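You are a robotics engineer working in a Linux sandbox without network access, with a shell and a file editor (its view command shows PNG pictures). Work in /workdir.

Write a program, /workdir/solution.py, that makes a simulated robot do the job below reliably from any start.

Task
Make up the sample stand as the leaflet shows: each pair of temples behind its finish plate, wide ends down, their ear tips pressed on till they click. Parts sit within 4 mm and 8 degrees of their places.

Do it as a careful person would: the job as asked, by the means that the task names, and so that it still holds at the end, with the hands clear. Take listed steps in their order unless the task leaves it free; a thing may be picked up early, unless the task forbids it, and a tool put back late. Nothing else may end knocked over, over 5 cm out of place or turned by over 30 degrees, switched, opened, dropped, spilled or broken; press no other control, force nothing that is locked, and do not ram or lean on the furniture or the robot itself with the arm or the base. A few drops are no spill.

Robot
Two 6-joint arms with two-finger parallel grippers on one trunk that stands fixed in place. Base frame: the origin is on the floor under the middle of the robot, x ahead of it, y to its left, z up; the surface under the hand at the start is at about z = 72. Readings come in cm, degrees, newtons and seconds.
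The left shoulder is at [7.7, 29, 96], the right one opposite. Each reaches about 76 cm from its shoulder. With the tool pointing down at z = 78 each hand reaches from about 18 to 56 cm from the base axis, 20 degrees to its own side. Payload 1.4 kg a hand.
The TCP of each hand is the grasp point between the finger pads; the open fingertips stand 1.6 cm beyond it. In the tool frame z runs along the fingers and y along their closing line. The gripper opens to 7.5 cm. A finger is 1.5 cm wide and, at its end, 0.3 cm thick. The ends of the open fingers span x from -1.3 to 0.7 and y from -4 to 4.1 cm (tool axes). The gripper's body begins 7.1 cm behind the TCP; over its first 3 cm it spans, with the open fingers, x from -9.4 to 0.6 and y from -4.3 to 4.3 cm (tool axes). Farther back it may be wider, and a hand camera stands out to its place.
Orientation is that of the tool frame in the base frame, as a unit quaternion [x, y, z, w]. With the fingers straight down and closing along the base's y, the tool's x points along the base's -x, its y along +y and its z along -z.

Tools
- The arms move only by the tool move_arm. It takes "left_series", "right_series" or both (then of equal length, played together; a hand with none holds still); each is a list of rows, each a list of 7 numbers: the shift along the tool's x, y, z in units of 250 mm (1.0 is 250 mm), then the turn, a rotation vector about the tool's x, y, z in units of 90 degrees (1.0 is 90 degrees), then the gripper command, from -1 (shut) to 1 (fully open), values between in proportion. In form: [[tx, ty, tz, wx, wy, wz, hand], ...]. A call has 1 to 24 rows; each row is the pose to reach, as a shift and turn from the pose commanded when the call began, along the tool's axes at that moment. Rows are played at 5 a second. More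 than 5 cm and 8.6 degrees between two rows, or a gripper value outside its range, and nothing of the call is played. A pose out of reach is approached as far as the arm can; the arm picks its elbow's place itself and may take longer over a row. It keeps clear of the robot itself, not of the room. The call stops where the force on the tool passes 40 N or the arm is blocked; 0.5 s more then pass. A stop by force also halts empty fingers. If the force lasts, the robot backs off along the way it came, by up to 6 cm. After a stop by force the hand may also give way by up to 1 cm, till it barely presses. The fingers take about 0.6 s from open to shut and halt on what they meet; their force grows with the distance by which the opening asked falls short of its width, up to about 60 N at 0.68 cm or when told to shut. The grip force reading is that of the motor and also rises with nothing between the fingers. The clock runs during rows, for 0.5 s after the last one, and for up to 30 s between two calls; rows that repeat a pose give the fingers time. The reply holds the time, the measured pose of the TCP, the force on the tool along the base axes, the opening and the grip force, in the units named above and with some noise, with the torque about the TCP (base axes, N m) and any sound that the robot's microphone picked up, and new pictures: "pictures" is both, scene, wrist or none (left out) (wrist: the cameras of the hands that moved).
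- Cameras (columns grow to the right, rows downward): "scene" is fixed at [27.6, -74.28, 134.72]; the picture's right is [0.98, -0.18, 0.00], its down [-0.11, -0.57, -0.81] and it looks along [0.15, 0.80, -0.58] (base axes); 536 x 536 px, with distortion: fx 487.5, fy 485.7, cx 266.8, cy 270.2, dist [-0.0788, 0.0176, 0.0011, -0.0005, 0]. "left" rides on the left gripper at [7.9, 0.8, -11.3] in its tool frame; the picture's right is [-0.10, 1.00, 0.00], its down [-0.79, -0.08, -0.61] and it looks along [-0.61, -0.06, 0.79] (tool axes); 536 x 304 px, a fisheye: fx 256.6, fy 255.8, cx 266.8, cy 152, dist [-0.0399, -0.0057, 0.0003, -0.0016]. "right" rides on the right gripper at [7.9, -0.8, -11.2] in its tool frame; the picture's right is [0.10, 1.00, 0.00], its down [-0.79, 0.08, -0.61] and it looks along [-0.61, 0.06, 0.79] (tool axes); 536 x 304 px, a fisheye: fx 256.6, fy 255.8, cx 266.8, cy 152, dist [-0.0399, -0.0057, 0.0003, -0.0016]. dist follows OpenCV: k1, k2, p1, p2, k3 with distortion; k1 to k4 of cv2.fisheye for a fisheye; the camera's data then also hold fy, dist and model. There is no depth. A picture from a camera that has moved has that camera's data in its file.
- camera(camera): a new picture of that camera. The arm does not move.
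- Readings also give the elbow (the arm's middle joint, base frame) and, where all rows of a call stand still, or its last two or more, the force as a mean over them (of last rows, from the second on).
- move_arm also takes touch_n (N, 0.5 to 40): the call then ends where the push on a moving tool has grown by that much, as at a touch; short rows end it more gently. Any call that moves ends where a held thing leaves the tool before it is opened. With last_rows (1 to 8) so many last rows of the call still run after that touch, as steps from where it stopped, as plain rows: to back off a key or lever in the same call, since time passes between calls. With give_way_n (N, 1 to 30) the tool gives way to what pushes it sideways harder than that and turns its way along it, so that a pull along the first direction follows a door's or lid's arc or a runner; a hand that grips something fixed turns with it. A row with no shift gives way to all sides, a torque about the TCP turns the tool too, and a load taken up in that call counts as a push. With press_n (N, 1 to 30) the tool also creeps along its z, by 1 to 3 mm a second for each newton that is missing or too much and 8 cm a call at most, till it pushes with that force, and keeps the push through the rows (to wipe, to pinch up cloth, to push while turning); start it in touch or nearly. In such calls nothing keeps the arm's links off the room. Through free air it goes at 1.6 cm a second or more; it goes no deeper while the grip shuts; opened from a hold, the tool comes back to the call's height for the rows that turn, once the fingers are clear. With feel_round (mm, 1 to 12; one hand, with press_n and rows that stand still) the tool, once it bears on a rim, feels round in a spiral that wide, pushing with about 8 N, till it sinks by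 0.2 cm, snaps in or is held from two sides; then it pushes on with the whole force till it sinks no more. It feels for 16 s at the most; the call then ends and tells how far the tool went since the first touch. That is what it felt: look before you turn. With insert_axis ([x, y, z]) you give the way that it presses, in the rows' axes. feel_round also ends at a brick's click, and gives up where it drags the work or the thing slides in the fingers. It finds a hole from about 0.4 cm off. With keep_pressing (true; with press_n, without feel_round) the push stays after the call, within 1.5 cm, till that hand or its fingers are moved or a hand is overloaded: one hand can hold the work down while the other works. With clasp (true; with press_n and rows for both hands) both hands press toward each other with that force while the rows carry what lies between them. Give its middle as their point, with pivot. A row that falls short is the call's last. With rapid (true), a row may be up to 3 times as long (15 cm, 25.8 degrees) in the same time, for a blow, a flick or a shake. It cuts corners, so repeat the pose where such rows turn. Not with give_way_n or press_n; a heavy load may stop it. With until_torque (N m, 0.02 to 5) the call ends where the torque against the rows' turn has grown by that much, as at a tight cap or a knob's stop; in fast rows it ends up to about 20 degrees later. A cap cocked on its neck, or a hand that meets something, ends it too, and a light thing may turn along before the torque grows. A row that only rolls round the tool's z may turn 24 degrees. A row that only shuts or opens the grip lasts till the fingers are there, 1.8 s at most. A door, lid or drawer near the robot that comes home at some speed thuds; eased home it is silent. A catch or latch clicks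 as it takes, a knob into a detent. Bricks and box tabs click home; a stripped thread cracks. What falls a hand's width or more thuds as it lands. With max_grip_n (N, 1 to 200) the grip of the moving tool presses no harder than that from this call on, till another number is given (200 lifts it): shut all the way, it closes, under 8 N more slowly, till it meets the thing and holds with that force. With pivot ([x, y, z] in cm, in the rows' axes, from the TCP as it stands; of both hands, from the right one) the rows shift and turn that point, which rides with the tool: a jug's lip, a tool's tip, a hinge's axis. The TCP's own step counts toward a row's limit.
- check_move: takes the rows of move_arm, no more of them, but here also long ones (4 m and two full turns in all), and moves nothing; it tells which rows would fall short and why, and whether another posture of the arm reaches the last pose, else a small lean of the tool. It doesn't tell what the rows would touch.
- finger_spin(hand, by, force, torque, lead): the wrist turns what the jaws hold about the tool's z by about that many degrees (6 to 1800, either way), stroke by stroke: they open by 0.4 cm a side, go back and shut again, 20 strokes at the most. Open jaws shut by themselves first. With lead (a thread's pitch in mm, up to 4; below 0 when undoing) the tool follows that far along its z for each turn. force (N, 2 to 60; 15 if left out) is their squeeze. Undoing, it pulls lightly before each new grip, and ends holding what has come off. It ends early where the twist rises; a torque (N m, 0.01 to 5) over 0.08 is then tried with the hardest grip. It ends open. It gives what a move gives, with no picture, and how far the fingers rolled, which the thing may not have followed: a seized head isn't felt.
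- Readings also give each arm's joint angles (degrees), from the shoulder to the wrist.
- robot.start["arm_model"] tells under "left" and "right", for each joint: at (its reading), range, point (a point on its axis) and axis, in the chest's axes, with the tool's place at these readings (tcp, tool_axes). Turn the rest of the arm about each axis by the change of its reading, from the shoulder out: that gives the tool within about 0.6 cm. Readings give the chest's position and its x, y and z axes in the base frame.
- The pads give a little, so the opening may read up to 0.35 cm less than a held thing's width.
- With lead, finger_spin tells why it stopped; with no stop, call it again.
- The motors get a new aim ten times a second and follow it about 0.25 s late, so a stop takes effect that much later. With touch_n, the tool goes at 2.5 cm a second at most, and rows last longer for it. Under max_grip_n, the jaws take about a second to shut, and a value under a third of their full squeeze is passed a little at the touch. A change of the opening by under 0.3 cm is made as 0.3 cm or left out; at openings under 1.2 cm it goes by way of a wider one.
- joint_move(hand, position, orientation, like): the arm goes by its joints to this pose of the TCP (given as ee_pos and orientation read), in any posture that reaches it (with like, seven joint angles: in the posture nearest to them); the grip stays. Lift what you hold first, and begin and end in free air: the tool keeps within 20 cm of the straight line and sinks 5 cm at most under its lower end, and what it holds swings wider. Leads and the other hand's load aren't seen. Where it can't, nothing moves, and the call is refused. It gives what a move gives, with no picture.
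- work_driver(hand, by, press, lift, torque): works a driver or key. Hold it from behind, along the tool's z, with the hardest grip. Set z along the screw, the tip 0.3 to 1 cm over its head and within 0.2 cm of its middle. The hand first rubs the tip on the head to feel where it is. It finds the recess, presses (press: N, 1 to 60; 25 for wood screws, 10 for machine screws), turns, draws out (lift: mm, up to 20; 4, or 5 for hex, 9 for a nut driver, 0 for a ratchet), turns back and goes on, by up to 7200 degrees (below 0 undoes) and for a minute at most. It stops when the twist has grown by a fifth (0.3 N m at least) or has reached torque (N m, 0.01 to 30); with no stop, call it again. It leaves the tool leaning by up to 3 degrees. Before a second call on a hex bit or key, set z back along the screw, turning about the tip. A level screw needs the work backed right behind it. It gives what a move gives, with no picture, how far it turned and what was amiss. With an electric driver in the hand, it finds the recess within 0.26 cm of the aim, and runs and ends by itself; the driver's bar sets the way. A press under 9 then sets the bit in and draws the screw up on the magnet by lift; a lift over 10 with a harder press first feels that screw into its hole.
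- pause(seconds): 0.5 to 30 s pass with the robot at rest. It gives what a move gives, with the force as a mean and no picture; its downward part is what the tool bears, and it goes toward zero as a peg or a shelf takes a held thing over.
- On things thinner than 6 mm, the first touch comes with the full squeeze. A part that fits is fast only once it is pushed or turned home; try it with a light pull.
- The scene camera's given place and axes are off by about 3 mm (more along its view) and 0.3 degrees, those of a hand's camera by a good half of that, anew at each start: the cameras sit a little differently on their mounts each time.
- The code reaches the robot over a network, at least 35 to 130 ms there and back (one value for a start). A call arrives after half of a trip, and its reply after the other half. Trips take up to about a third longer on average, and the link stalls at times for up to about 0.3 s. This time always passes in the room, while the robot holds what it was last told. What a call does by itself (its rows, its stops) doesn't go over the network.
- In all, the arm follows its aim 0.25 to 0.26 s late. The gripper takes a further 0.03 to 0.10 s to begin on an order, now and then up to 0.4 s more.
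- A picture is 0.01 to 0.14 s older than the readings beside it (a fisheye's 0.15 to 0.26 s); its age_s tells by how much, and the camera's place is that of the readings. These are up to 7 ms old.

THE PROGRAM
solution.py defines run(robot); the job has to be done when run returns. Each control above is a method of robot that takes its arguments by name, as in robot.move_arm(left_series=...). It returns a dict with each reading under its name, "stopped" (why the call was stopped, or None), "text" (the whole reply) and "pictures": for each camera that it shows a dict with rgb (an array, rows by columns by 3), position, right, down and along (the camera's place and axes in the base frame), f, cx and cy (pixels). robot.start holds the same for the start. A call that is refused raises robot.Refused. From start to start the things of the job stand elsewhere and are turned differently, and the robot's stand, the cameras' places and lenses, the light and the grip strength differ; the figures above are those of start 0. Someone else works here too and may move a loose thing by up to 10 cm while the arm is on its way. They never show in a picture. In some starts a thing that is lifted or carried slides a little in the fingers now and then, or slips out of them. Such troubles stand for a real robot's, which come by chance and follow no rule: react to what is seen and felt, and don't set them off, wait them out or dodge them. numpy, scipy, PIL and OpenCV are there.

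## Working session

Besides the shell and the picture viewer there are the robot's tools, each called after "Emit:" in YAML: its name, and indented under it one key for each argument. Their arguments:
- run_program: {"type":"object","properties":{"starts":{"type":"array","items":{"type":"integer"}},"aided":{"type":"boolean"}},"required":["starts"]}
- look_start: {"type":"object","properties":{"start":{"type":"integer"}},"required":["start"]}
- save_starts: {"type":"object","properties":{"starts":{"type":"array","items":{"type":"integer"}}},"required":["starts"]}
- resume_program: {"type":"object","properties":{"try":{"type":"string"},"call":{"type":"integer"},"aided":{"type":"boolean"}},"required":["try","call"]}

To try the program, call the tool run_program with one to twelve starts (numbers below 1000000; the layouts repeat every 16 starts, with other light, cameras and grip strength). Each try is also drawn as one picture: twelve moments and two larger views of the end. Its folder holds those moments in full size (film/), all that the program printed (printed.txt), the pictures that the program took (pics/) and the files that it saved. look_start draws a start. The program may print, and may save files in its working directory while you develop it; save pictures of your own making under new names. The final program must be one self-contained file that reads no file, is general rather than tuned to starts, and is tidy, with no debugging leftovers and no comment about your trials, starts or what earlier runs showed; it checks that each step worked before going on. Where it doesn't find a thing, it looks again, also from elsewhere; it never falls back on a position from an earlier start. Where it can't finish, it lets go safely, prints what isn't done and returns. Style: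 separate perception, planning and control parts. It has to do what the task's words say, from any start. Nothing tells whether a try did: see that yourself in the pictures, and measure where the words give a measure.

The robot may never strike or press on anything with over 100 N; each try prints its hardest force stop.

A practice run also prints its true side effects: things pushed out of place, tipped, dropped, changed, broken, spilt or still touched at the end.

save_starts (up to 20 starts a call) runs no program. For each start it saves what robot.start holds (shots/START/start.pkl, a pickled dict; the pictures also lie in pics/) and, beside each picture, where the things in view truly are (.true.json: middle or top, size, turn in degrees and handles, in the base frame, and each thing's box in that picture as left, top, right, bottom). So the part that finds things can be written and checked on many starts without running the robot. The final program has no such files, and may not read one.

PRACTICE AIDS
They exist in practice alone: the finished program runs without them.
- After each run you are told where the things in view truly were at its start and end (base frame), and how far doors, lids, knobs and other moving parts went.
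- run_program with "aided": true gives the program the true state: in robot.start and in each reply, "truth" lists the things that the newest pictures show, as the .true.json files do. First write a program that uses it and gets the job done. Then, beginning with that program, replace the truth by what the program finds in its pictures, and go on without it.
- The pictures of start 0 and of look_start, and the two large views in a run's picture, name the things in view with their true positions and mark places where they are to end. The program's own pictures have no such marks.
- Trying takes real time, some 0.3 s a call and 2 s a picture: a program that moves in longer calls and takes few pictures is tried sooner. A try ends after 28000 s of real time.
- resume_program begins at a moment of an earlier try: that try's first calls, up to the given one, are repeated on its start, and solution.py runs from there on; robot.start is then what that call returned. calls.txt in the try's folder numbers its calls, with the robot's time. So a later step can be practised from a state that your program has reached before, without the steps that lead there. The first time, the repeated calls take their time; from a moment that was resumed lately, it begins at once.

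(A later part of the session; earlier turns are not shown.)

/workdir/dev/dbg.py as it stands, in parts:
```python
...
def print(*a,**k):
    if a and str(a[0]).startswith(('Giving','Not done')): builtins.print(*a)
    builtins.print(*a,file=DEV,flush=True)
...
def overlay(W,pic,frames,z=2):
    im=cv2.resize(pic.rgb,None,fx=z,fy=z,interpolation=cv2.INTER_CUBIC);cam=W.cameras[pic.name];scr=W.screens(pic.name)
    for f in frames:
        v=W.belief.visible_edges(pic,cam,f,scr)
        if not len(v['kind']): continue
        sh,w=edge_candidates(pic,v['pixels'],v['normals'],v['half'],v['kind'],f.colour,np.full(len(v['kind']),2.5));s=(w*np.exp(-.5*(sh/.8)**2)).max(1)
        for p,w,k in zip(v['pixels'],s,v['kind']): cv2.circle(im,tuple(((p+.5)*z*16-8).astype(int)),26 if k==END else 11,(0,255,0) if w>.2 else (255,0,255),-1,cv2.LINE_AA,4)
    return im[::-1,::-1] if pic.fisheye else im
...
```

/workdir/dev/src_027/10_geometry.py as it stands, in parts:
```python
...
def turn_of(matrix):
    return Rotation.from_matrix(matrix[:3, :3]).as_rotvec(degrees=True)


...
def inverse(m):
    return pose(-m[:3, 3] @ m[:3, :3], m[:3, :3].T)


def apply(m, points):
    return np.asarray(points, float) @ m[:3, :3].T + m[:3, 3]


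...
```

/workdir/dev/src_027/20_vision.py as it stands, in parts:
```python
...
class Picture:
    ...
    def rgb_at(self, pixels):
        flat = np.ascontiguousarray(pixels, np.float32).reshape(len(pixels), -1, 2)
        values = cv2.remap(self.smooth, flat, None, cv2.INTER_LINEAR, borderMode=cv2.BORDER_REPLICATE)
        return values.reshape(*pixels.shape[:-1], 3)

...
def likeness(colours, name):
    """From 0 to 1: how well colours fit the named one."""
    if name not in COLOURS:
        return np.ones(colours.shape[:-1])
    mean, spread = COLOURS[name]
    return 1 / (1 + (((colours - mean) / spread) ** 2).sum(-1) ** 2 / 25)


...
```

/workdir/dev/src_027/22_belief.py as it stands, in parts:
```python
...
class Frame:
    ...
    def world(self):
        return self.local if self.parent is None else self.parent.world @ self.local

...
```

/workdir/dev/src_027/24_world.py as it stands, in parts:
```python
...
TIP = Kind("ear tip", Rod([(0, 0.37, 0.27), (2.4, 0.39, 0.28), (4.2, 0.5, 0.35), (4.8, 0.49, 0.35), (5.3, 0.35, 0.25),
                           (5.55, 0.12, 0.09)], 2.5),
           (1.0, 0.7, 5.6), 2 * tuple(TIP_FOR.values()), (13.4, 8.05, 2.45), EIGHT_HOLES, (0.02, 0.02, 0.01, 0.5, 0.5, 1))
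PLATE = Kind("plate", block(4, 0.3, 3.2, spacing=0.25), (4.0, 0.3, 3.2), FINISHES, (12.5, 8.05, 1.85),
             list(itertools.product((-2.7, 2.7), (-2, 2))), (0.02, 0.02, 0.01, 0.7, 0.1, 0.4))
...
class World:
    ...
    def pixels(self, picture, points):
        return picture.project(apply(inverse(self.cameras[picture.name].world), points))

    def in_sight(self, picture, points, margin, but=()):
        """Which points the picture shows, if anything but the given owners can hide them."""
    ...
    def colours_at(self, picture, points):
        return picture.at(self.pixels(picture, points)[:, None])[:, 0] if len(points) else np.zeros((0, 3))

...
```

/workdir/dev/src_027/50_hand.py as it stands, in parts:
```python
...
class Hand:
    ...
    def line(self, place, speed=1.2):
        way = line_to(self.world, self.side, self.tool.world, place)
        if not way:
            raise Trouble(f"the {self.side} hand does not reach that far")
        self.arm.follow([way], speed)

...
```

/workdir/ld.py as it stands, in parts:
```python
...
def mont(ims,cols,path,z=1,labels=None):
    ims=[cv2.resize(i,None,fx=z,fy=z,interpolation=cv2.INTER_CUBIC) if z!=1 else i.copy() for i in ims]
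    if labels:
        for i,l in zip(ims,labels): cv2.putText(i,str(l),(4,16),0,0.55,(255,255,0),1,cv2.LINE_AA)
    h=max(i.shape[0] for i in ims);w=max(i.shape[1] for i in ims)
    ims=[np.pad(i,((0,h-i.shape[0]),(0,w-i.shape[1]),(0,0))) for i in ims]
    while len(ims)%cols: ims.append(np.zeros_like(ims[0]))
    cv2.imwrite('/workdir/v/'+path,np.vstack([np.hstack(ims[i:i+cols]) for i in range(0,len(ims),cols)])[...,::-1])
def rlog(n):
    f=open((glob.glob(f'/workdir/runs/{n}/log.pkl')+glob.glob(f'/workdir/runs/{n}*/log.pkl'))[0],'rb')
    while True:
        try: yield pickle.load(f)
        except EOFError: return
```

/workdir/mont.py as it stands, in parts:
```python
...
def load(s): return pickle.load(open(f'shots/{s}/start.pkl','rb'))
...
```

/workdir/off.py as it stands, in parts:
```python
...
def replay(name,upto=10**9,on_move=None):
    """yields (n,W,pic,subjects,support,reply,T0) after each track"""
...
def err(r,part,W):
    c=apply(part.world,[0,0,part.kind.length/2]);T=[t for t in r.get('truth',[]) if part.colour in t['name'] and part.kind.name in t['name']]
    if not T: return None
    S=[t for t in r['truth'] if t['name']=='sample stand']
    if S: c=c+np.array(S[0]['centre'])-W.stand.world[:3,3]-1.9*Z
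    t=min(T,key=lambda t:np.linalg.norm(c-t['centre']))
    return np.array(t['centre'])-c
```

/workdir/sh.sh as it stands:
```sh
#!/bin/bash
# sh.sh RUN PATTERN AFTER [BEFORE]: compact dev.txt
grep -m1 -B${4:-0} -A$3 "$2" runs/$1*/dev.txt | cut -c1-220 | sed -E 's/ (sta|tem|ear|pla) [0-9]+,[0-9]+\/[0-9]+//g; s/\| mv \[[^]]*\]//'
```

View /workdir/v/a.png

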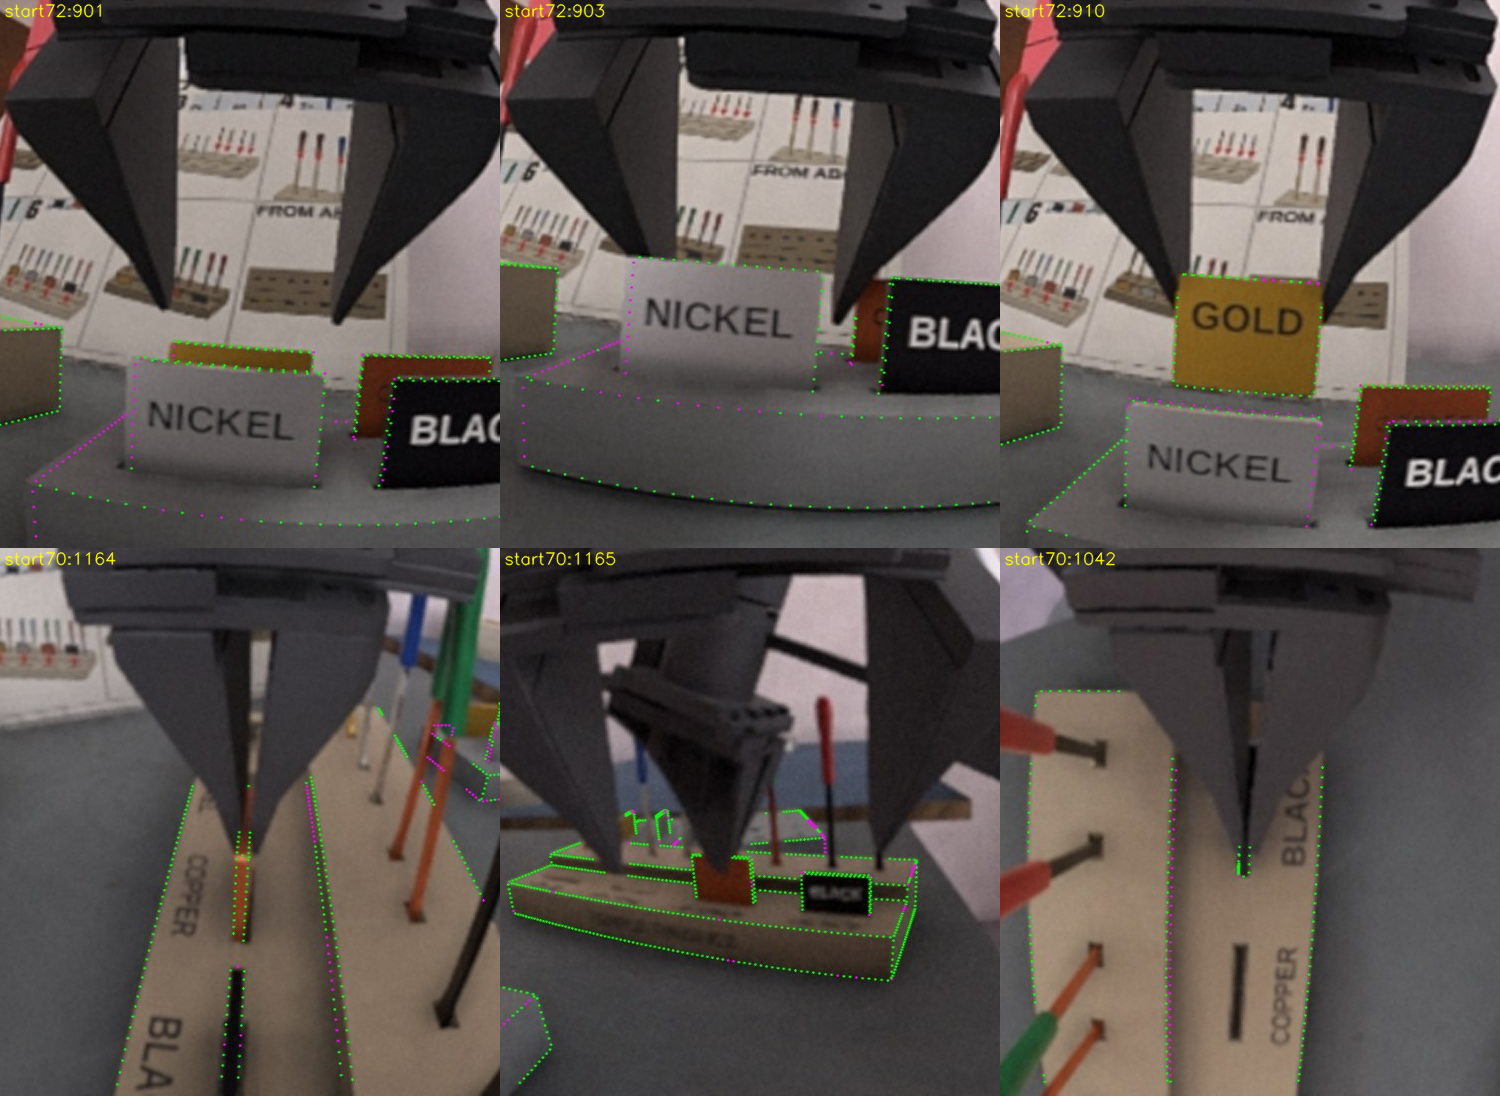

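```bash
cd /workdir && cat ld.py cl.py; cat > t35.py <<'EOF'
from off import *
import sys
name,a,b=sys.argv[1],int(sys.argv[2]),int(sys.argv[3]);n=-1
for e in rlog(name):
    if e['call']=='event': continue
    n+=1;r=e['r']
    if a<=n<=b:
        h=sys.argv[4]
        print(n,e['call'],r.get('clock'),r.get(h+'_ee_pos'),r.get(h+'_grip_width'),r.get(h+'_grip_force'),r.get(h+'_wrist_force'),r.get('stopped'),r.get('heard'),np.array(r.get(h+'_joint angles',[])))
        if '-r' in sys.argv and h+'_series' in e['kw']: print((np.array(e['kw'][h+'_series'])*[25,25,25,90,90,90,1]).round(1))
        if '-t' in sys.argv: print([t for t in r.get('truth',[]) if 'plate' in t['name'] or 'stand' in t['name']])
    if n>b: break
EOF
python t35.py 027_start72 908 913 right -r; python t35.py 027_start72 910 910 right -t
```

```text
import pickle,numpy as np,cv2,glob
np.set_printoptions(precision=2,suppress=True,linewidth=200)
def log(n):
    return pickle.load(open((glob.glob(f'/workdir/runs/{n}/log.pkl')+glob.glob(f'/workdir/runs/{n}*/log.pkl'))[0],'rb'))
def pics(L):
    return [(e['tag'],c,p,e) for e in L for c,p in (e['r'].get('pictures') or {}).items()]
def mont(ims,cols,path,z=1,labels=None):
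    ims=[cv2.resize(i,None,fx=z,fy=z,interpolation=cv2.INTER_CUBIC) if z!=1 else i.copy() for i in ims]
    if labels:
        for i,l in zip(ims,labels): cv2.putText(i,str(l),(4,16),0,0.55,(255,255,0),1,cv2.LINE_AA)
    h=max(i.shape[0] for i in ims);w=max(i.shape[1] for i in ims)
    ims=[np.pad(i,((0,h-i.shape[0]),(0,w-i.shape[1]),(0,0))) for i in ims]
    while len(ims)%cols: ims.append(np.zeros_like(ims[0]))
    cv2.imwrite('/workdir/v/'+path,np.vstack([np.hstack(ims[i:i+cols]) for i in range(0,len(ims),cols)])[...,::-1])
def rlog(n):
    f=open((glob.glob(f'/workdir/runs/{n}/log.pkl')+glob.glob(f'/workdir/runs/{n}*/log.pkl'))[0],'rb')
    while True:
        try: yield pickle.load(f)
        except EOFError: return
"""print control calls: python cl.py run a b"""
import sys,glob
from ld import *
for _f in ('10_geometry',): exec(open('/workdir/src/%s.py'%_f).read())
def exact(side,r):
    read=pose(r[side+'_ee_pos'],Rotation.from_quat(r[side+'_orientation']).as_matrix());q=np.delete(r[side+'_joint angles'],2)
    T=forward(side,q);gap=np.r_[read[:3,3]-T[:3,3],turn_of(read@inverse(T))];w=np.array([60]*3+[12]*3)
    return q+np.linalg.lstsq(np.vstack([w[:,None]*jacobian(side,q,T[:3,3]),20*np.eye(6)]),np.r_[w*gap,np.zeros(6)],rcond=None)[0]
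def calls(name):
    n=-1;cmd={};q={}
    for e in rlog(name):
        if e['call']=='event': continue
        n+=1;r=e['r']
        if e['call']=='camera': yield n,e['kw']['camera'],None,None,None,r;continue
        for h in SIDES:
            new=exact(h,r)
            if e['call']=='joint_move' and e['kw']['hand']==h: cmd[h]=pose(e['kw']['position'],Rotation.from_quat(e['kw']['orientation']).as_matrix())
            if h+'_series' in e['kw']:
                Ts=[cmd[h]@pose(np.array(x[:3])*25,turn(np.array(x[3:6])*90)) for x in e['kw'][h+'_series']];cmd[h]=Ts[-1]
                A=[joints_for(h,T) for T in Ts]
                if r['stopped']: cmd[h]=forward(h,new)
                if all(a is not None for a in A): yield n,h,q[h],np.array(A),new,r
            q[h]=new
if __name__=='__main__':
    a,b=map(int,sys.argv[2:4])
    for n,h,q0,A,q1,r in calls(sys.argv[1]):
        if a<=n<=b:
            if A is None: print(n,h[0],'pic');continue
            want=A[-1]+[0,.18,.18,0,0,0]-q0
            print(n,h[0],'%2d'%len(A),'want',want,'got',q1-q0,'miss',q1-q0-want, q1.round() if len(A)>6 else '')
908 move_arm 1335.8 [66.85, -26.21, 76.54] 3.89 57.0 [-2.7, -0.5, 0.7] None None [ -0.2  58.8   0.   84.  -17.2  73.4 -10.6]
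[[ 0.  -0.   0.   0.2  0.1 -0.1 -1. ]
 [ 0.  -0.   0.   0.2  0.1 -0.1 -1. ]
 [ 0.  -0.   0.   0.2  0.1 -0.1 -1. ]
 [ 0.  -0.   0.   0.2  0.1 -0.1 -1. ]
 [ 0.  -0.   0.   0.2  0.1 -0.1 -1. ]
 [ 0.  -0.   0.   0.2  0.1 -0.1 -1. ]]
909 move_arm 1338.2 [66.96, -26.19, 79.35] 3.89 56.7 [2.7, 0.7, -0.7] None None [ -0.1  55.1   0.   84.1 -13.9  73.5 -10.6]
[[ 0.2  0.1 -0.2 -0.3  0.9  0.4 -1. ]
 [-2.  -0.  -1.   0.  -0.8 -0.1 -1. ]
 [-2.6 -0.  -1.5  0.  -0.8 -0.1 -1. ]
 [-3.2  0.  -1.9  0.  -0.8 -0.1 -1. ]
 [-3.6  0.  -2.1  0.  -0.8 -0.1 -1. ]
 [-3.7  0.  -2.3  0.  -0.8 -0.1 -1. ]
 [-3.7  0.  -2.3  0.  -0.8 -0.1 -1. ]
 [-3.7  0.  -2.3  0.  -0.8 -0.1 -1. ]
 [-2.3  0.1 -1.5 -0.1 -0.1  0.1 -1. ]]
910 camera None None None None None None None []
911 move_arm 1343.7 [66.93, -26.18, 79.3] 3.89 56.9 [1.8, 0.3, -0.4] None None [ -0.1  55.1   0.   84.1 -13.9  73.5 -10.6]
912 move_arm 1347.2 [67.41, -21.78, 93.94] 0.0 44.2 [-0.1, 0.5, -0.2] stopped in row 10 (right hand): the held thing left the tool; the commanded pose is now the measured one thud [ 5.1 43.9  0.  67.8 14.5 78.7 -6.9]
[[ -2.   -0.1  -1.1   0.3  -0.9  -0.4  -1. ]
 [ -4.4  -0.2  -2.2   0.4  -1.8  -0.7  -1. ]
 [ -6.8  -0.1  -3.9   0.4  -1.8  -0.7  -1. ]
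 [ -9.9  -0.   -6.2   0.4  -1.9  -0.7  -1. ]
 [-12.3   0.1  -7.9   0.4  -1.9  -0.7  -1. ]
 [-13.8   0.1  -9.1   0.4  -1.9  -0.7  -1. ]
 [-14.5   0.2  -9.5   0.4  -1.9  -0.7  -1. ]
 [-11.5   1.   -7.2   0.4   1.9   1.   -1. ]
 [-11.9   2.5  -6.5   1.    2.6   1.5  -1. ]
 [-12.5   5.   -5.5   1.8   3.5   2.3  -1. ]
 [-13.1   8.3  -4.4   3.    4.4   3.3  -1. ]
 [-13.6  11.8  -3.6   4.3   5.1   4.1  -1. ]
 [-14.   15.3  -3.1   5.7   5.5   4.9  -1. ]
 [-14.2  18.9  -2.8   7.1   5.5   5.5  -1. ]
 [-14.3  22.5  -2.7   8.4   5.3   6.1  -1. ]
 [-14.3  26.2  -3.    9.8   4.8   6.7  -1. ]]
913 move_arm 1349.5 [67.41, -21.78, 93.94] 0.0 43.8 [-0.2, 0.4, -0.2] None None [ 5.1 43.9  0.  67.8 14.5 78.7 -6.9]
910 camera None None None None None None None []
[{'name': 'sample stand', 'centre': [63.2, -2.8, 73.9], 'size': [29.2, 10.4, 3.8], 'yaw': -85.0, 'tilt': 0, 'foot_top_z': [72.0, 75.8]}, {'name': 'gold finish plate', 'centre': [66.9, -26.4, 77.6], 'size': [4.0, 0.3, 3.2], 'yaw': -71.0, 'tilt': 5, 'foot_top_z': [76.0, 79.2]}, {'name': 'nickel finish plate', 'centre': [63.1, -27.7, 74.8], 'size': [4.0, 0.3, 3.2], 'yaw': -71.0, 'tilt': 0, 'foot_top_z': [73.2, 76.4]}, {'name': 'copper finish plate', 'centre': [68.6, -31.4, 74.8], 'size': [4.0, 0.3, 3.2], 'yaw': -71.0, 'tilt': 0, 'foot_top_z': [73.2, 76.4]}, {'name': 'black finish plate', 'centre': [64.9, -32.8, 74.8], 'size': [4.0, 0.3, 3.2], 'yaw': -71.0, 'tilt': 0, 'foot_top_z': [73.2, 76.4]}]
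```

```bash
cd /workdir && ./sh.sh 027_start64 'went past' 3 26; echo ....; ./sh.sh 027_start78 'went past' 3 22; echo ....;  ./sh.sh 027_start77 'went past' 3 22
```

```text
  349 l  51/28 T-e [ 0.1 -1.  -0.4] tilt 1(0) z 74.0
  350 r  85/16 T-e [ 0.1 -0.8 -0.3] tilt 1(0) z 74.0
   home foot [ 0.01  0.03 -1.77]
  353 l  59/33 T-e [ 0.3 -0.3  0.1] tilt 3(3) z 74.0
[353 512s] placed [ 2.58 -0.14 -0.39] cpu 80
[353 512s] PICK brown ear tip left hand, yaw 0, pitch 40, depth 2.2
  358 l  55/4 84/17 85/17 T-e [-0.7  0.9 -0. ] tilt 0(0) z 73.2
  362 l  67/5 87/17 88/17 T-e [-0.8  1.5 -0. ] tilt 0(1) z 73.2
  364 l  - T-e [-1.6  1.5 -0. ] tilt 0(1) z 73.2
  367 l  - T-e [-1.9  1.4 -0. ] tilt 0(1) z 73.2
  370 l  64/16 T-e [-2.2  1.3 -0.8] tilt 1(1) z 76.0
[370 544s] picked w 0.61 off [-0.14  0.01 -0.07] [-0.12 -0.5   0.62]
[370 544s] PLACE brown ear tip stand [0.   0.   7.95] brown
  377 l  63/22 T-e [3.7 0.9 0.7] tilt 0(0) z 86.4
  378 r  76/16 91/34 86/34 T-e [-1.6  0.4  0.8] tilt 0(2) z 86.4
  380 l  67/22 95/19 - T-e [-0.5  0.9  2.2] tilt 1(1) z 84.9
  381 r  58/15 90/34 86/34 T-e [-0.9  0.9  2.1] tilt 1(0) z 84.9
  386 l  66/22 84/20 - T-e [-0.8  1.   2.4] tilt 2(2) z 84.9
  387 r  75/16 91/34 86/34 T-e [-1.6  1.   2.4] tilt 2(2) z 84.9
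   hover [0. 0.] gap [-1.01 -0.32  0.48 -0.16  0.45  0.44] foot [0.   0.13 0.26]
   q [  8.  45.  63.  57.  50. -79.]
  389 l  68/22 47/21 - T-e [-0.8  1.4  2.9] tilt 1(0) z 83.6
  390 r  69/16 93/29 86/34 T-e [-0.4  1.4  2.9] tilt 1(0) z 83.6
   dip True foot [ 0.01 -0.23 -1.08]
  392 l  64/15 80/21 - T-e [0.1 1.3 3. ] tilt 2(1) z 83.1
  393 r  50/10 94/27 86/34 T-e [-0.4  1.2  3. ] tilt 2(1) z 83.1
Trying again: the brown ear tip went past its temple
[401 587s] PLACE brown ear tip stand [0.   0.   7.95] brown
  404 l  61/22 T-e [2.  0.7 1.4] tilt 0(0) z 86.2
  405 r  59/15 93/34 93/34 T-e [1.5 0.5 0.2] tilt 0(0) z 86.2
....
  457 r  75/5 77/15 90/17 T-e [-1.1 -1.1 -0. ] tilt 0(0) z 73.2
  458 r  74/5 77/15 92/17 T-e [-1.2 -1.4 -0. ] tilt 0(0) z 73.2
  460 r  - T-e [-1.  -1.2 -0. ] tilt 0(0) z 73.2
  463 r  - T-e [-1.  -1.2 -0. ] tilt 0(0) z 73.2
  466 r  77/17 T-e [-1.1 -0.7  0.1] tilt 1(1) z 76.4
[466 658s] picked w 0.88 off [ 0.04 -0.1   0.08] [ 1.23 -0.19 -0.88]
[466 658s] PLACE blue ear tip stand [0.   0.   7.95] blue
  469 r  73/22 T-e [-1.1 -1.3  0.3] tilt 2(1) z 85.5
  470 l  90/16 24/33 85/24 T-e [-1.3  0.6  1.1] tilt 2(3) z 85.5
  472 r  68/22 80/15 71/9 T-e [-0.7  0.3  1.6] tilt 2(3) z 85.2
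  473 l  89/16 28/33 87/24 T-e [-0.7  0.2  1.1] tilt 2(3) z 85.2
  475 r  72/22 74/16 70/10 T-e [-0.1  0.5  1.5] tilt 2(3) z 84.9
  476 l  89/16 30/33 89/24 T-e [-0.2  0.4  1.4] tilt 2(3) z 84.9
  481 r  71/22 76/16 71/11 T-e [-1.   0.   1.1] tilt 2(3) z 84.9
  482 l  87/16 33/32 87/24 T-e [-1.  -0.1  0.9] tilt 2(3) z 84.9
   hover [0. 0.] gap [-0.76  1.1  -0.09  0.56 -0.1  -0.02] foot [0.02 0.12 0.43]
   q [ 48.  46.  67.  23. 121.  28.]
  484 r  75/19 77/22 74/17 T-e [-0.2  0.5  0.6] tilt 2(3) z 83.6
  485 l  89/13 25/26 86/24 T-e [-0.2  0.3  0.8] tilt 2(3) z 83.6
   dip True foot [ 0.17 -0.13 -0.85]
  487 r  75/16 75/24 75/19 T-e [-0.7  0.   0.8] tilt 1(3) z 82.8
  488 l  83/9 15/23 87/24 T-e [-0.7  0.   0.9] tilt 1(3) z 82.8
Trying again: the blue ear tip went past its temple
[497 697s] PLACE blue ear tip stand [0.   0.   7.95] blue
  502 r  77/22 T-e [ 0.2 -0.3  0.4] tilt 0(1) z 86.1
  503 l  94/16 52/34 91/24 T-e [-0.3 -0.7 -0.3] tilt 0(1) z 86.1
....
  483 l  90/17 82/17 79/17 T-e [-373.8   16.2   84. ] tilt 2(1) z 81.6
  486 l  91/17 82/17 76/17 T-e [-373.6   15.7   84. ] tilt 2(1) z 81.6
  488 l  68/17 T-e [-373.6   15.9   84. ] tilt 2(0) z 81.6
  491 l  76/17 T-e [-373.6   16.    84. ] tilt 2(0) z 81.6
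  494 l  78/22 T-e [-373.    17.2   53.4] tilt 2(1) z 81.6
[494 751s] picked w 0.87 off [ 0.06 -0.08 -0.15] [ 1.04  1.34 -0.79]
[494 751s] PLACE blue ear tip stand [0.   0.   7.95] blue
  498 l  47/22 T-e [-35.5   7.3 -45.6] tilt 2(1) z 81.6
  499 r  49/16 23/34 79/34 T-e [-34.8   8.7 -46.5] tilt 2(6) z 81.6
  501 l  55/22 42/10 55/12 T-e [-32.7   7.  -31.7] tilt 2(1) z 81.6
  502 r  53/16 26/34 79/34 T-e [-32.5   7.9 -31.9] tilt 2(0) z 81.6
  507 l  55/22 46/9 54/11 T-e [-30.1   3.7 -32.7] tilt 2(1) z 81.6
  508 r  19/16 31/34 77/34 T-e [-30.2   3.1 -32.8] tilt 2(1) z 81.6
  511 l  55/22 47/9 57/11 T-e [-30.5   2.6 -33.1] tilt 2(1) z 81.6
  512 r  17/16 32/34 78/34 T-e [-30.6   2.1 -33.2] tilt 2(2) z 81.6
   hover [0. 0.] gap [-0.59 -0.81 -0.28  0.03  0.84 -0.38] foot [-0.05  0.11  0.51]
   q [ 19.  26. 119. -35.  91.  -1.]
  514 l  41/22 44/12 47/17 T-e [-30.3   4.7 -19.9] tilt 2(1) z 81.6
  515 r  39/15 17/31 77/34 T-e [-30.2   5.2 -19.9] tilt 2(1) z 81.6
   dip True foot [-0.1  -0.25 -0.83]
  517 l  38/16 47/12 51/20 T-e [-32.7   3.1 -12.2] tilt 2(1) z 81.6
  518 r  27/9 14/27 78/34 T-e [-32.8   2.5 -12.4] tilt 2(1) z 81.6
Trying again: the blue ear tip went past its temple
[525 793s] PLACE blue ear tip stand [0.   0.   7.95] blue
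  528 l  46/22 T-e [-33.6   3.9 -46.6] tilt 2(1) z 81.6
  529 r  70/16 59/34 80/34 T-e [-33.1   4.2 -46.4] tilt 2(1) z 81.6
```

```bash
cd /workdir && cat > t36.py <<'EOF'
"""zoomed raw+overlay around held part foot: t36.py run:n,n ..."""
from off import *
ims=[];lab=[];R=45;z=4
for a in sys.argv[1:]:
    name,ns=a.split(':');ns=[int(x) for x in ns.split(',')]
    for n,W,pic,subj,r,last,T0 in replay(name,max(ns)):
        if n in ns:
            p=subj[0];c=W.pixels(pic,apply(p.world,[[0,0,-1.5]]))[0].astype(int)
            im=overlay(W,pic,list(subj),z)[::-1,::-1];raw=cv2.resize(pic.rgb,None,fx=z,fy=z,interpolation=cv2.INTER_CUBIC)
            cut=lambda im:np.pad(im,((2*R*z,2*R*z),(R*z,R*z),(0,0)))[(c[1]+R//2)*z:(c[1]+R//2+3*R)*z,(c[0]+R//2)*z:(c[0]+R//2+R)*z][::-1,::-1]
            ims.append(np.ascontiguousarray(np.hstack([cut(raw),cut(im)])));lab.append(name[-2:]+':%d%s'%(n,pic.name[0]))
            if len(subj)>1:
                t=min(subj[1:],key=lambda t:np.linalg.norm((t.world-p.world)[:2,3]));e=err(last,t,W)
                print(name,n,'temple lean',turn_of(t.local),'T-e',None if e is None else (10*e@W.stand.world[:3,:3]).round(1),'eye',apply(inverse(t.world),W.cameras[pic.name].world[:3,3]).round())
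mont(ims,5,'a.png',1,lab)
EOF
python t36.py 027_start64:386,387,389 027_start78:481,482,484,485 027_start77:511,512,514
```

```text
027_start64 386 temple lean [ 0.03 -0.26 -0.16] T-e [0.2 0.3 0. ] eye [-14.   1.  19.]
027_start64 387 temple lean [ 0.01 -0.18 -0.16] T-e [0.1 0.3 0. ] eye [ 13. -28.  20.]
027_start64 389 temple lean [-0.3  -0.16 -0.16] T-e [-1. -1.  0.] eye [-14.   1.  18.]
027_start78 481 temple lean [ 2.69  0.25 -0.23] T-e [-0.4  2.1  0.1] eye [  1. -14.  18.]
027_start78 482 temple lean [ 2.68  0.26 -0.23] T-e [-0.4  2.   0.1] eye [-29.  -8.  20.]
027_start78 484 temple lean [ 2.62  0.3  -0.23] T-e [-0.5  2.   0.1] eye [  1. -14.  17.]
027_start78 485 temple lean [ 2.81  0.31 -0.23] T-e [-0.5  2.1  0.1] eye [-29.  -8.  20.]
027_start77 511 temple lean [-0.18 -0.26 -0.02] T-e [ 0.8  0.3 -0.1] eye [ -0. -14.  13.]
027_start77 512 temple lean [-0.3  -0.25 -0.02] T-e [ 0.8  0.2 -0.1] eye [ 36. -13.  22.]
027_start77 514 temple lean [-0.35 -0.23 -0.02] T-e [ 0.4 -2.1 -0.1] eye [ -0. -14.  12.]
```

View /workdir/v/a.png

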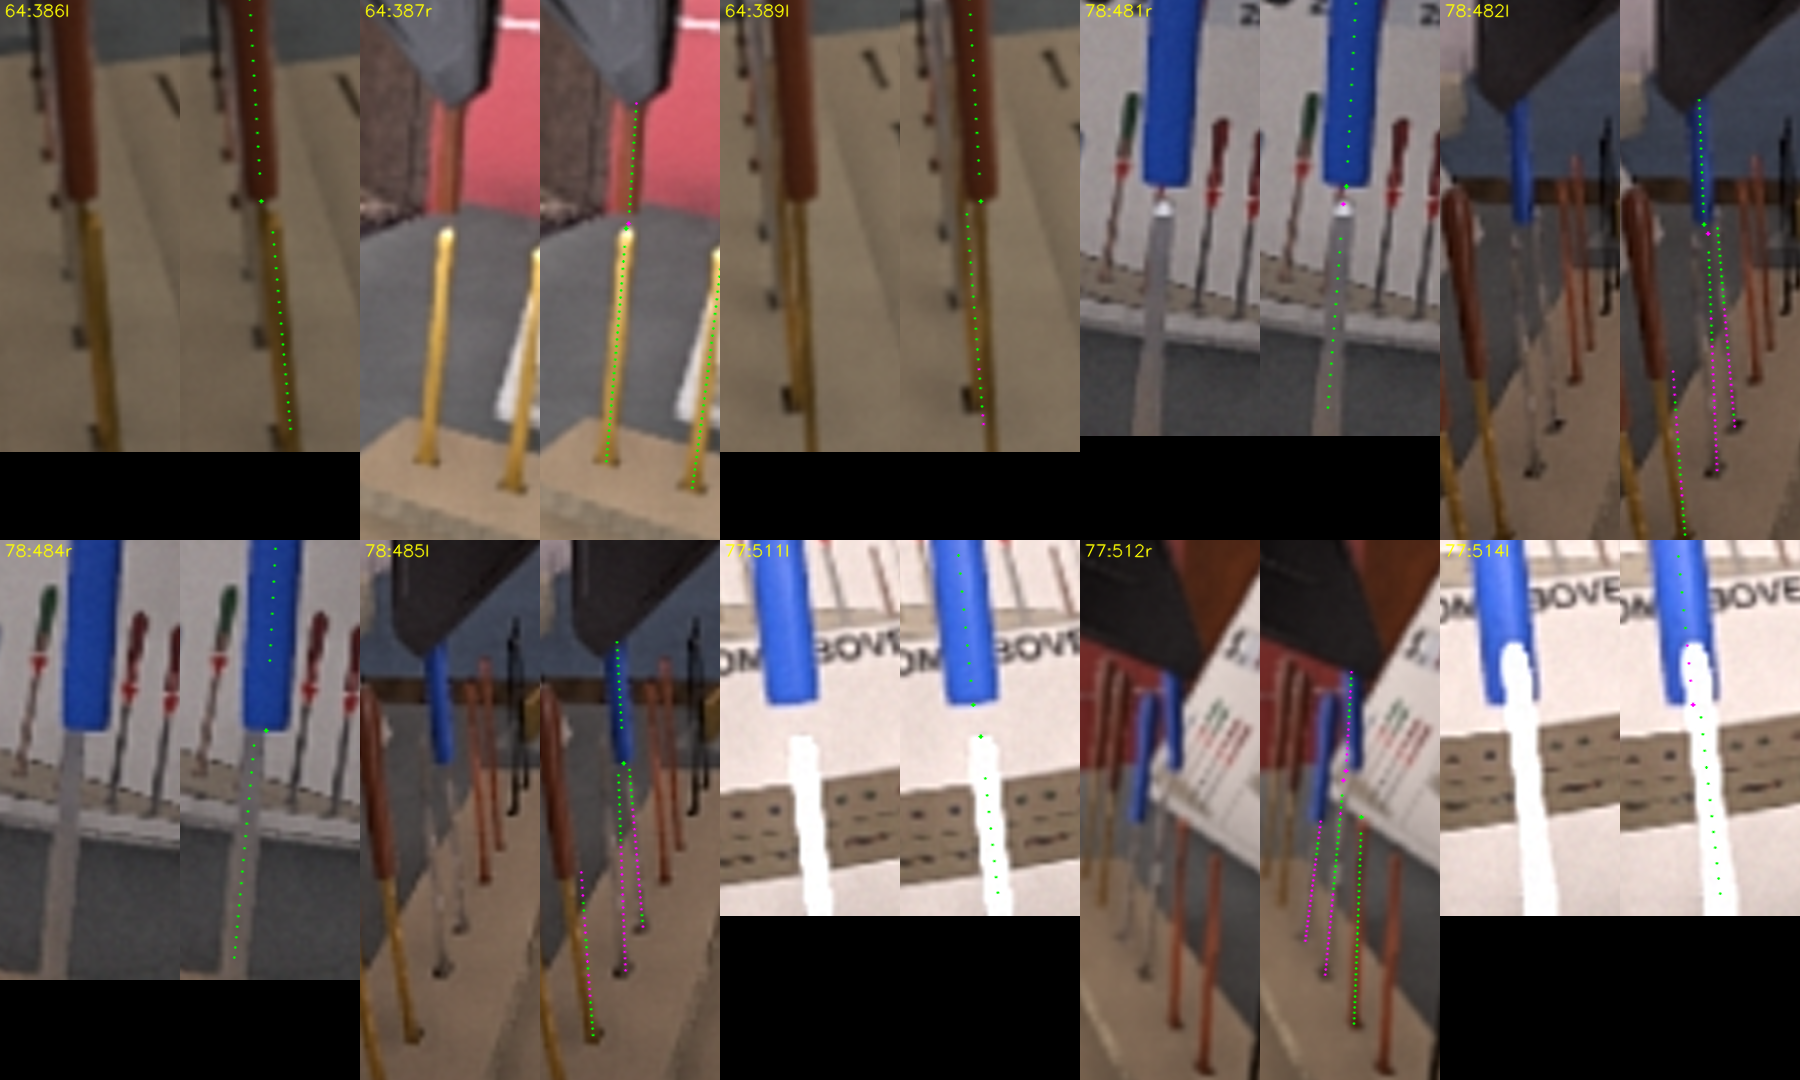

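```bash
cd /workdir && cat > t37.py <<'EOF'
"""dump per-track records of a run: t37.py RUN -> dev/rec_RUN.pkl"""
from off import *
name=sys.argv[1];out=[]
for n,W,pic,subj,r,last,T0 in replay(name):
    if not subj or not isinstance(subj[0],Part) or not isinstance(r,dict): continue
    p=subj[0];held=p.seat is None;own=held and p.parent.side==pic.name
    rec=dict(n=n,cam=pic.name,kind=p.kind.name,colour=p.colour,held=held,own=own,sup=(r[p].mean,r[p].count) if p in r else None,e=err(last,p,W),R=W.stand.world[:3,:3],
             eye=apply(inverse(p.world),W.cameras[pic.name].world[:3,3]),grey=pic.grey,lean=turn_of(inverse(W.stand.world)@p.world),pos=apply(inverse(W.stand.world),p.world[:3,3]))
    cols=[]
    for s in subj[:3]:
        k=s.kind
        pts=np.array([(x,-.15*np.sign(rec['eye'][1]),z) for x in(-1.7,-.6,.6,1.7) for z in (.3,1,2.9)]) if k is PLATE else np.outer(np.linspace(.4,k.length-.8,12),Z)
        pts=apply(s.world,pts);pts=pts[W.in_sight(pic,pts,.1,[s])]
        if len(pts): cols.append((s.kind.name,s.colour,W.colours_at(pic,pts),pic.rgb_at(W.pixels(pic,pts)[:,None])[:,0],np.linalg.norm(s.world[:3,3]-W.cameras[pic.name].world[:3,3]),r[s].mean if s in r else -1))
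    rec['cols']=cols
    if held and p.kind is TIP and len(subj)>1:
        t=min(subj[1:],key=lambda t:np.linalg.norm((t.world-p.world)[:2,3]))
        rec.update(tsup=(r[t].mean,r[t].count) if t in r else None,te=err(last,t,W),tlean=turn_of(t.local),tx=t.local[0,3],teye=apply(inverse(t.seat.world),W.cameras[pic.name].world[:3,3]))
    out.append(rec)
pickle.dump(out,open('dev/rec_%s.pkl'%name,'wb'))
EOF
(for s in 64 65 67 68 70 72 74 75 77 78 79; do echo 027_start$s; done | xargs -P2 -n1 python t37.py) > /tmp/t37.log 2>&1; cat /tmp/t37.log; ls dev/rec*
```

```text
dev/rec_027_start64.pkl
dev/rec_027_start65.pkl
dev/rec_027_start67.pkl
dev/rec_027_start68.pkl
dev/rec_027_start70.pkl
dev/rec_027_start72.pkl
dev/rec_027_start74.pkl
dev/rec_027_start75.pkl
dev/rec_027_start77.pkl
dev/rec_027_start78.pkl
dev/rec_027_start79.pkl
```

```bash
cd /workdir && cat > t38.py <<'EOF'
from off import *
import collections
C=collections.defaultdict(list)
for f in sorted(glob.glob('dev/rec_027*')):
    for r in pickle.load(open(f,'rb')):
        for k,c,col,rgb,d,s in r['cols']:
            if d<(30 if k!='temple' else 21): C[k,c].append(np.c_[col,rgb])
S=330;tiles=[];lab=[]
for (k,c),v in sorted(C.items()):
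    v=np.vstack(v);L=likeness(v[:,:3],c);print(k,c,len(v),'like<.3: %.2f'%(L<.3).mean(),'clipped %.2f'%(v[:,3:].max(1)>245).mean(),'of which low %.2f'%((L<.3)&(v[:,3:].max(1)>245)).mean(),'pct',np.percentile(v[:,:3],[3,50,97],axis=0).T.ravel())
    if k=='ear tip' or c=='black': continue
    im=np.full((S,S,3),40,np.uint8)
    for ch,off in((1,0),(2,0)):
        for p,l in zip(v,L): cv2.circle(im,(int(S/2+p[0]*110),int(S/2-p[ch]*170)),1,((0,255,0) if ch==1 else (0,200,255)) if l>.3 else ((255,0,255) if ch==1 else (255,120,0)),-1)
    cv2.line(im,(0,S//2),(S,S//2),(255,255,255));cv2.line(im,(S//2,0),(S//2,S),(255,255,255))
    tiles.append(im);lab.append(k+' '+c)
mont(tiles,3,'a.png',1.3,lab)
EOF
python t38.py
```

```text
ear tip blue 3525 like<.3: 0.04 clipped 0.03 of which low 0.00 pct [-0.91  0.03  0.55 -0.58 -0.37 -0.07  0.29  0.62  0.72]
ear tip brown 2714 like<.3: 0.23 clipped 0.00 of which low 0.00 pct [-1.16 -0.24  0.28  0.1   0.43  0.59 -0.49 -0.19  0.01]
ear tip green 4093 like<.3: 0.04 clipped 0.00 of which low 0.00 pct [-0.96 -0.33  0.14 -1.06 -0.74 -0.3  -0.48 -0.4  -0.17]
ear tip red 3178 like<.3: 0.03 clipped 0.01 of which low 0.00 pct [-0.84 -0.2   0.21  0.54  1.15  1.34 -0.06 -0.02  0.04]
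plate black 1314 like<.3: 0.01 clipped 0.00 of which low 0.00 pct [-1.38 -1.15 -0.42 -0.02  0.03  0.1  -0.04  0.08  0.13]
plate copper 1238 like<.3: 0.00 clipped 0.00 of which low 0.00 pct [-0.61 -0.1   0.52  0.37  0.59  0.64 -0.45 -0.38 -0.22]
plate gold 1452 like<.3: 0.19 clipped 0.21 of which low 0.16 pct [-0.25  0.36  0.97 -0.06  0.21  0.31 -0.87 -0.8  -0.13]
plate nickel 1220 like<.3: 0.00 clipped 0.12 of which low 0.00 pct [-0.08  0.39  1.05 -0.    0.02  0.06 -0.07  0.01  0.04]
temple black 2268 like<.3: 0.08 clipped 0.00 of which low 0.00 pct [-1.36 -0.88 -0.2  -0.02  0.03  0.18 -0.16  0.08  0.13]
temple copper 1896 like<.3: 0.03 clipped 0.06 of which low 0.00 pct [-0.45  0.    0.72  0.3   0.6   0.69 -0.54 -0.4  -0.22]
temple gold 1601 like<.3: 0.04 clipped 0.04 of which low 0.01 pct [-0.11  0.15  0.77  0.08  0.25  0.34 -0.95 -0.82 -0.45]
temple nickel 1728 like<.3: 0.18 clipped 0.05 of which low 0.00 pct [ 0.05  0.36  1.07 -0.01  0.05  0.14 -0.17 -0.04  0.04]
```

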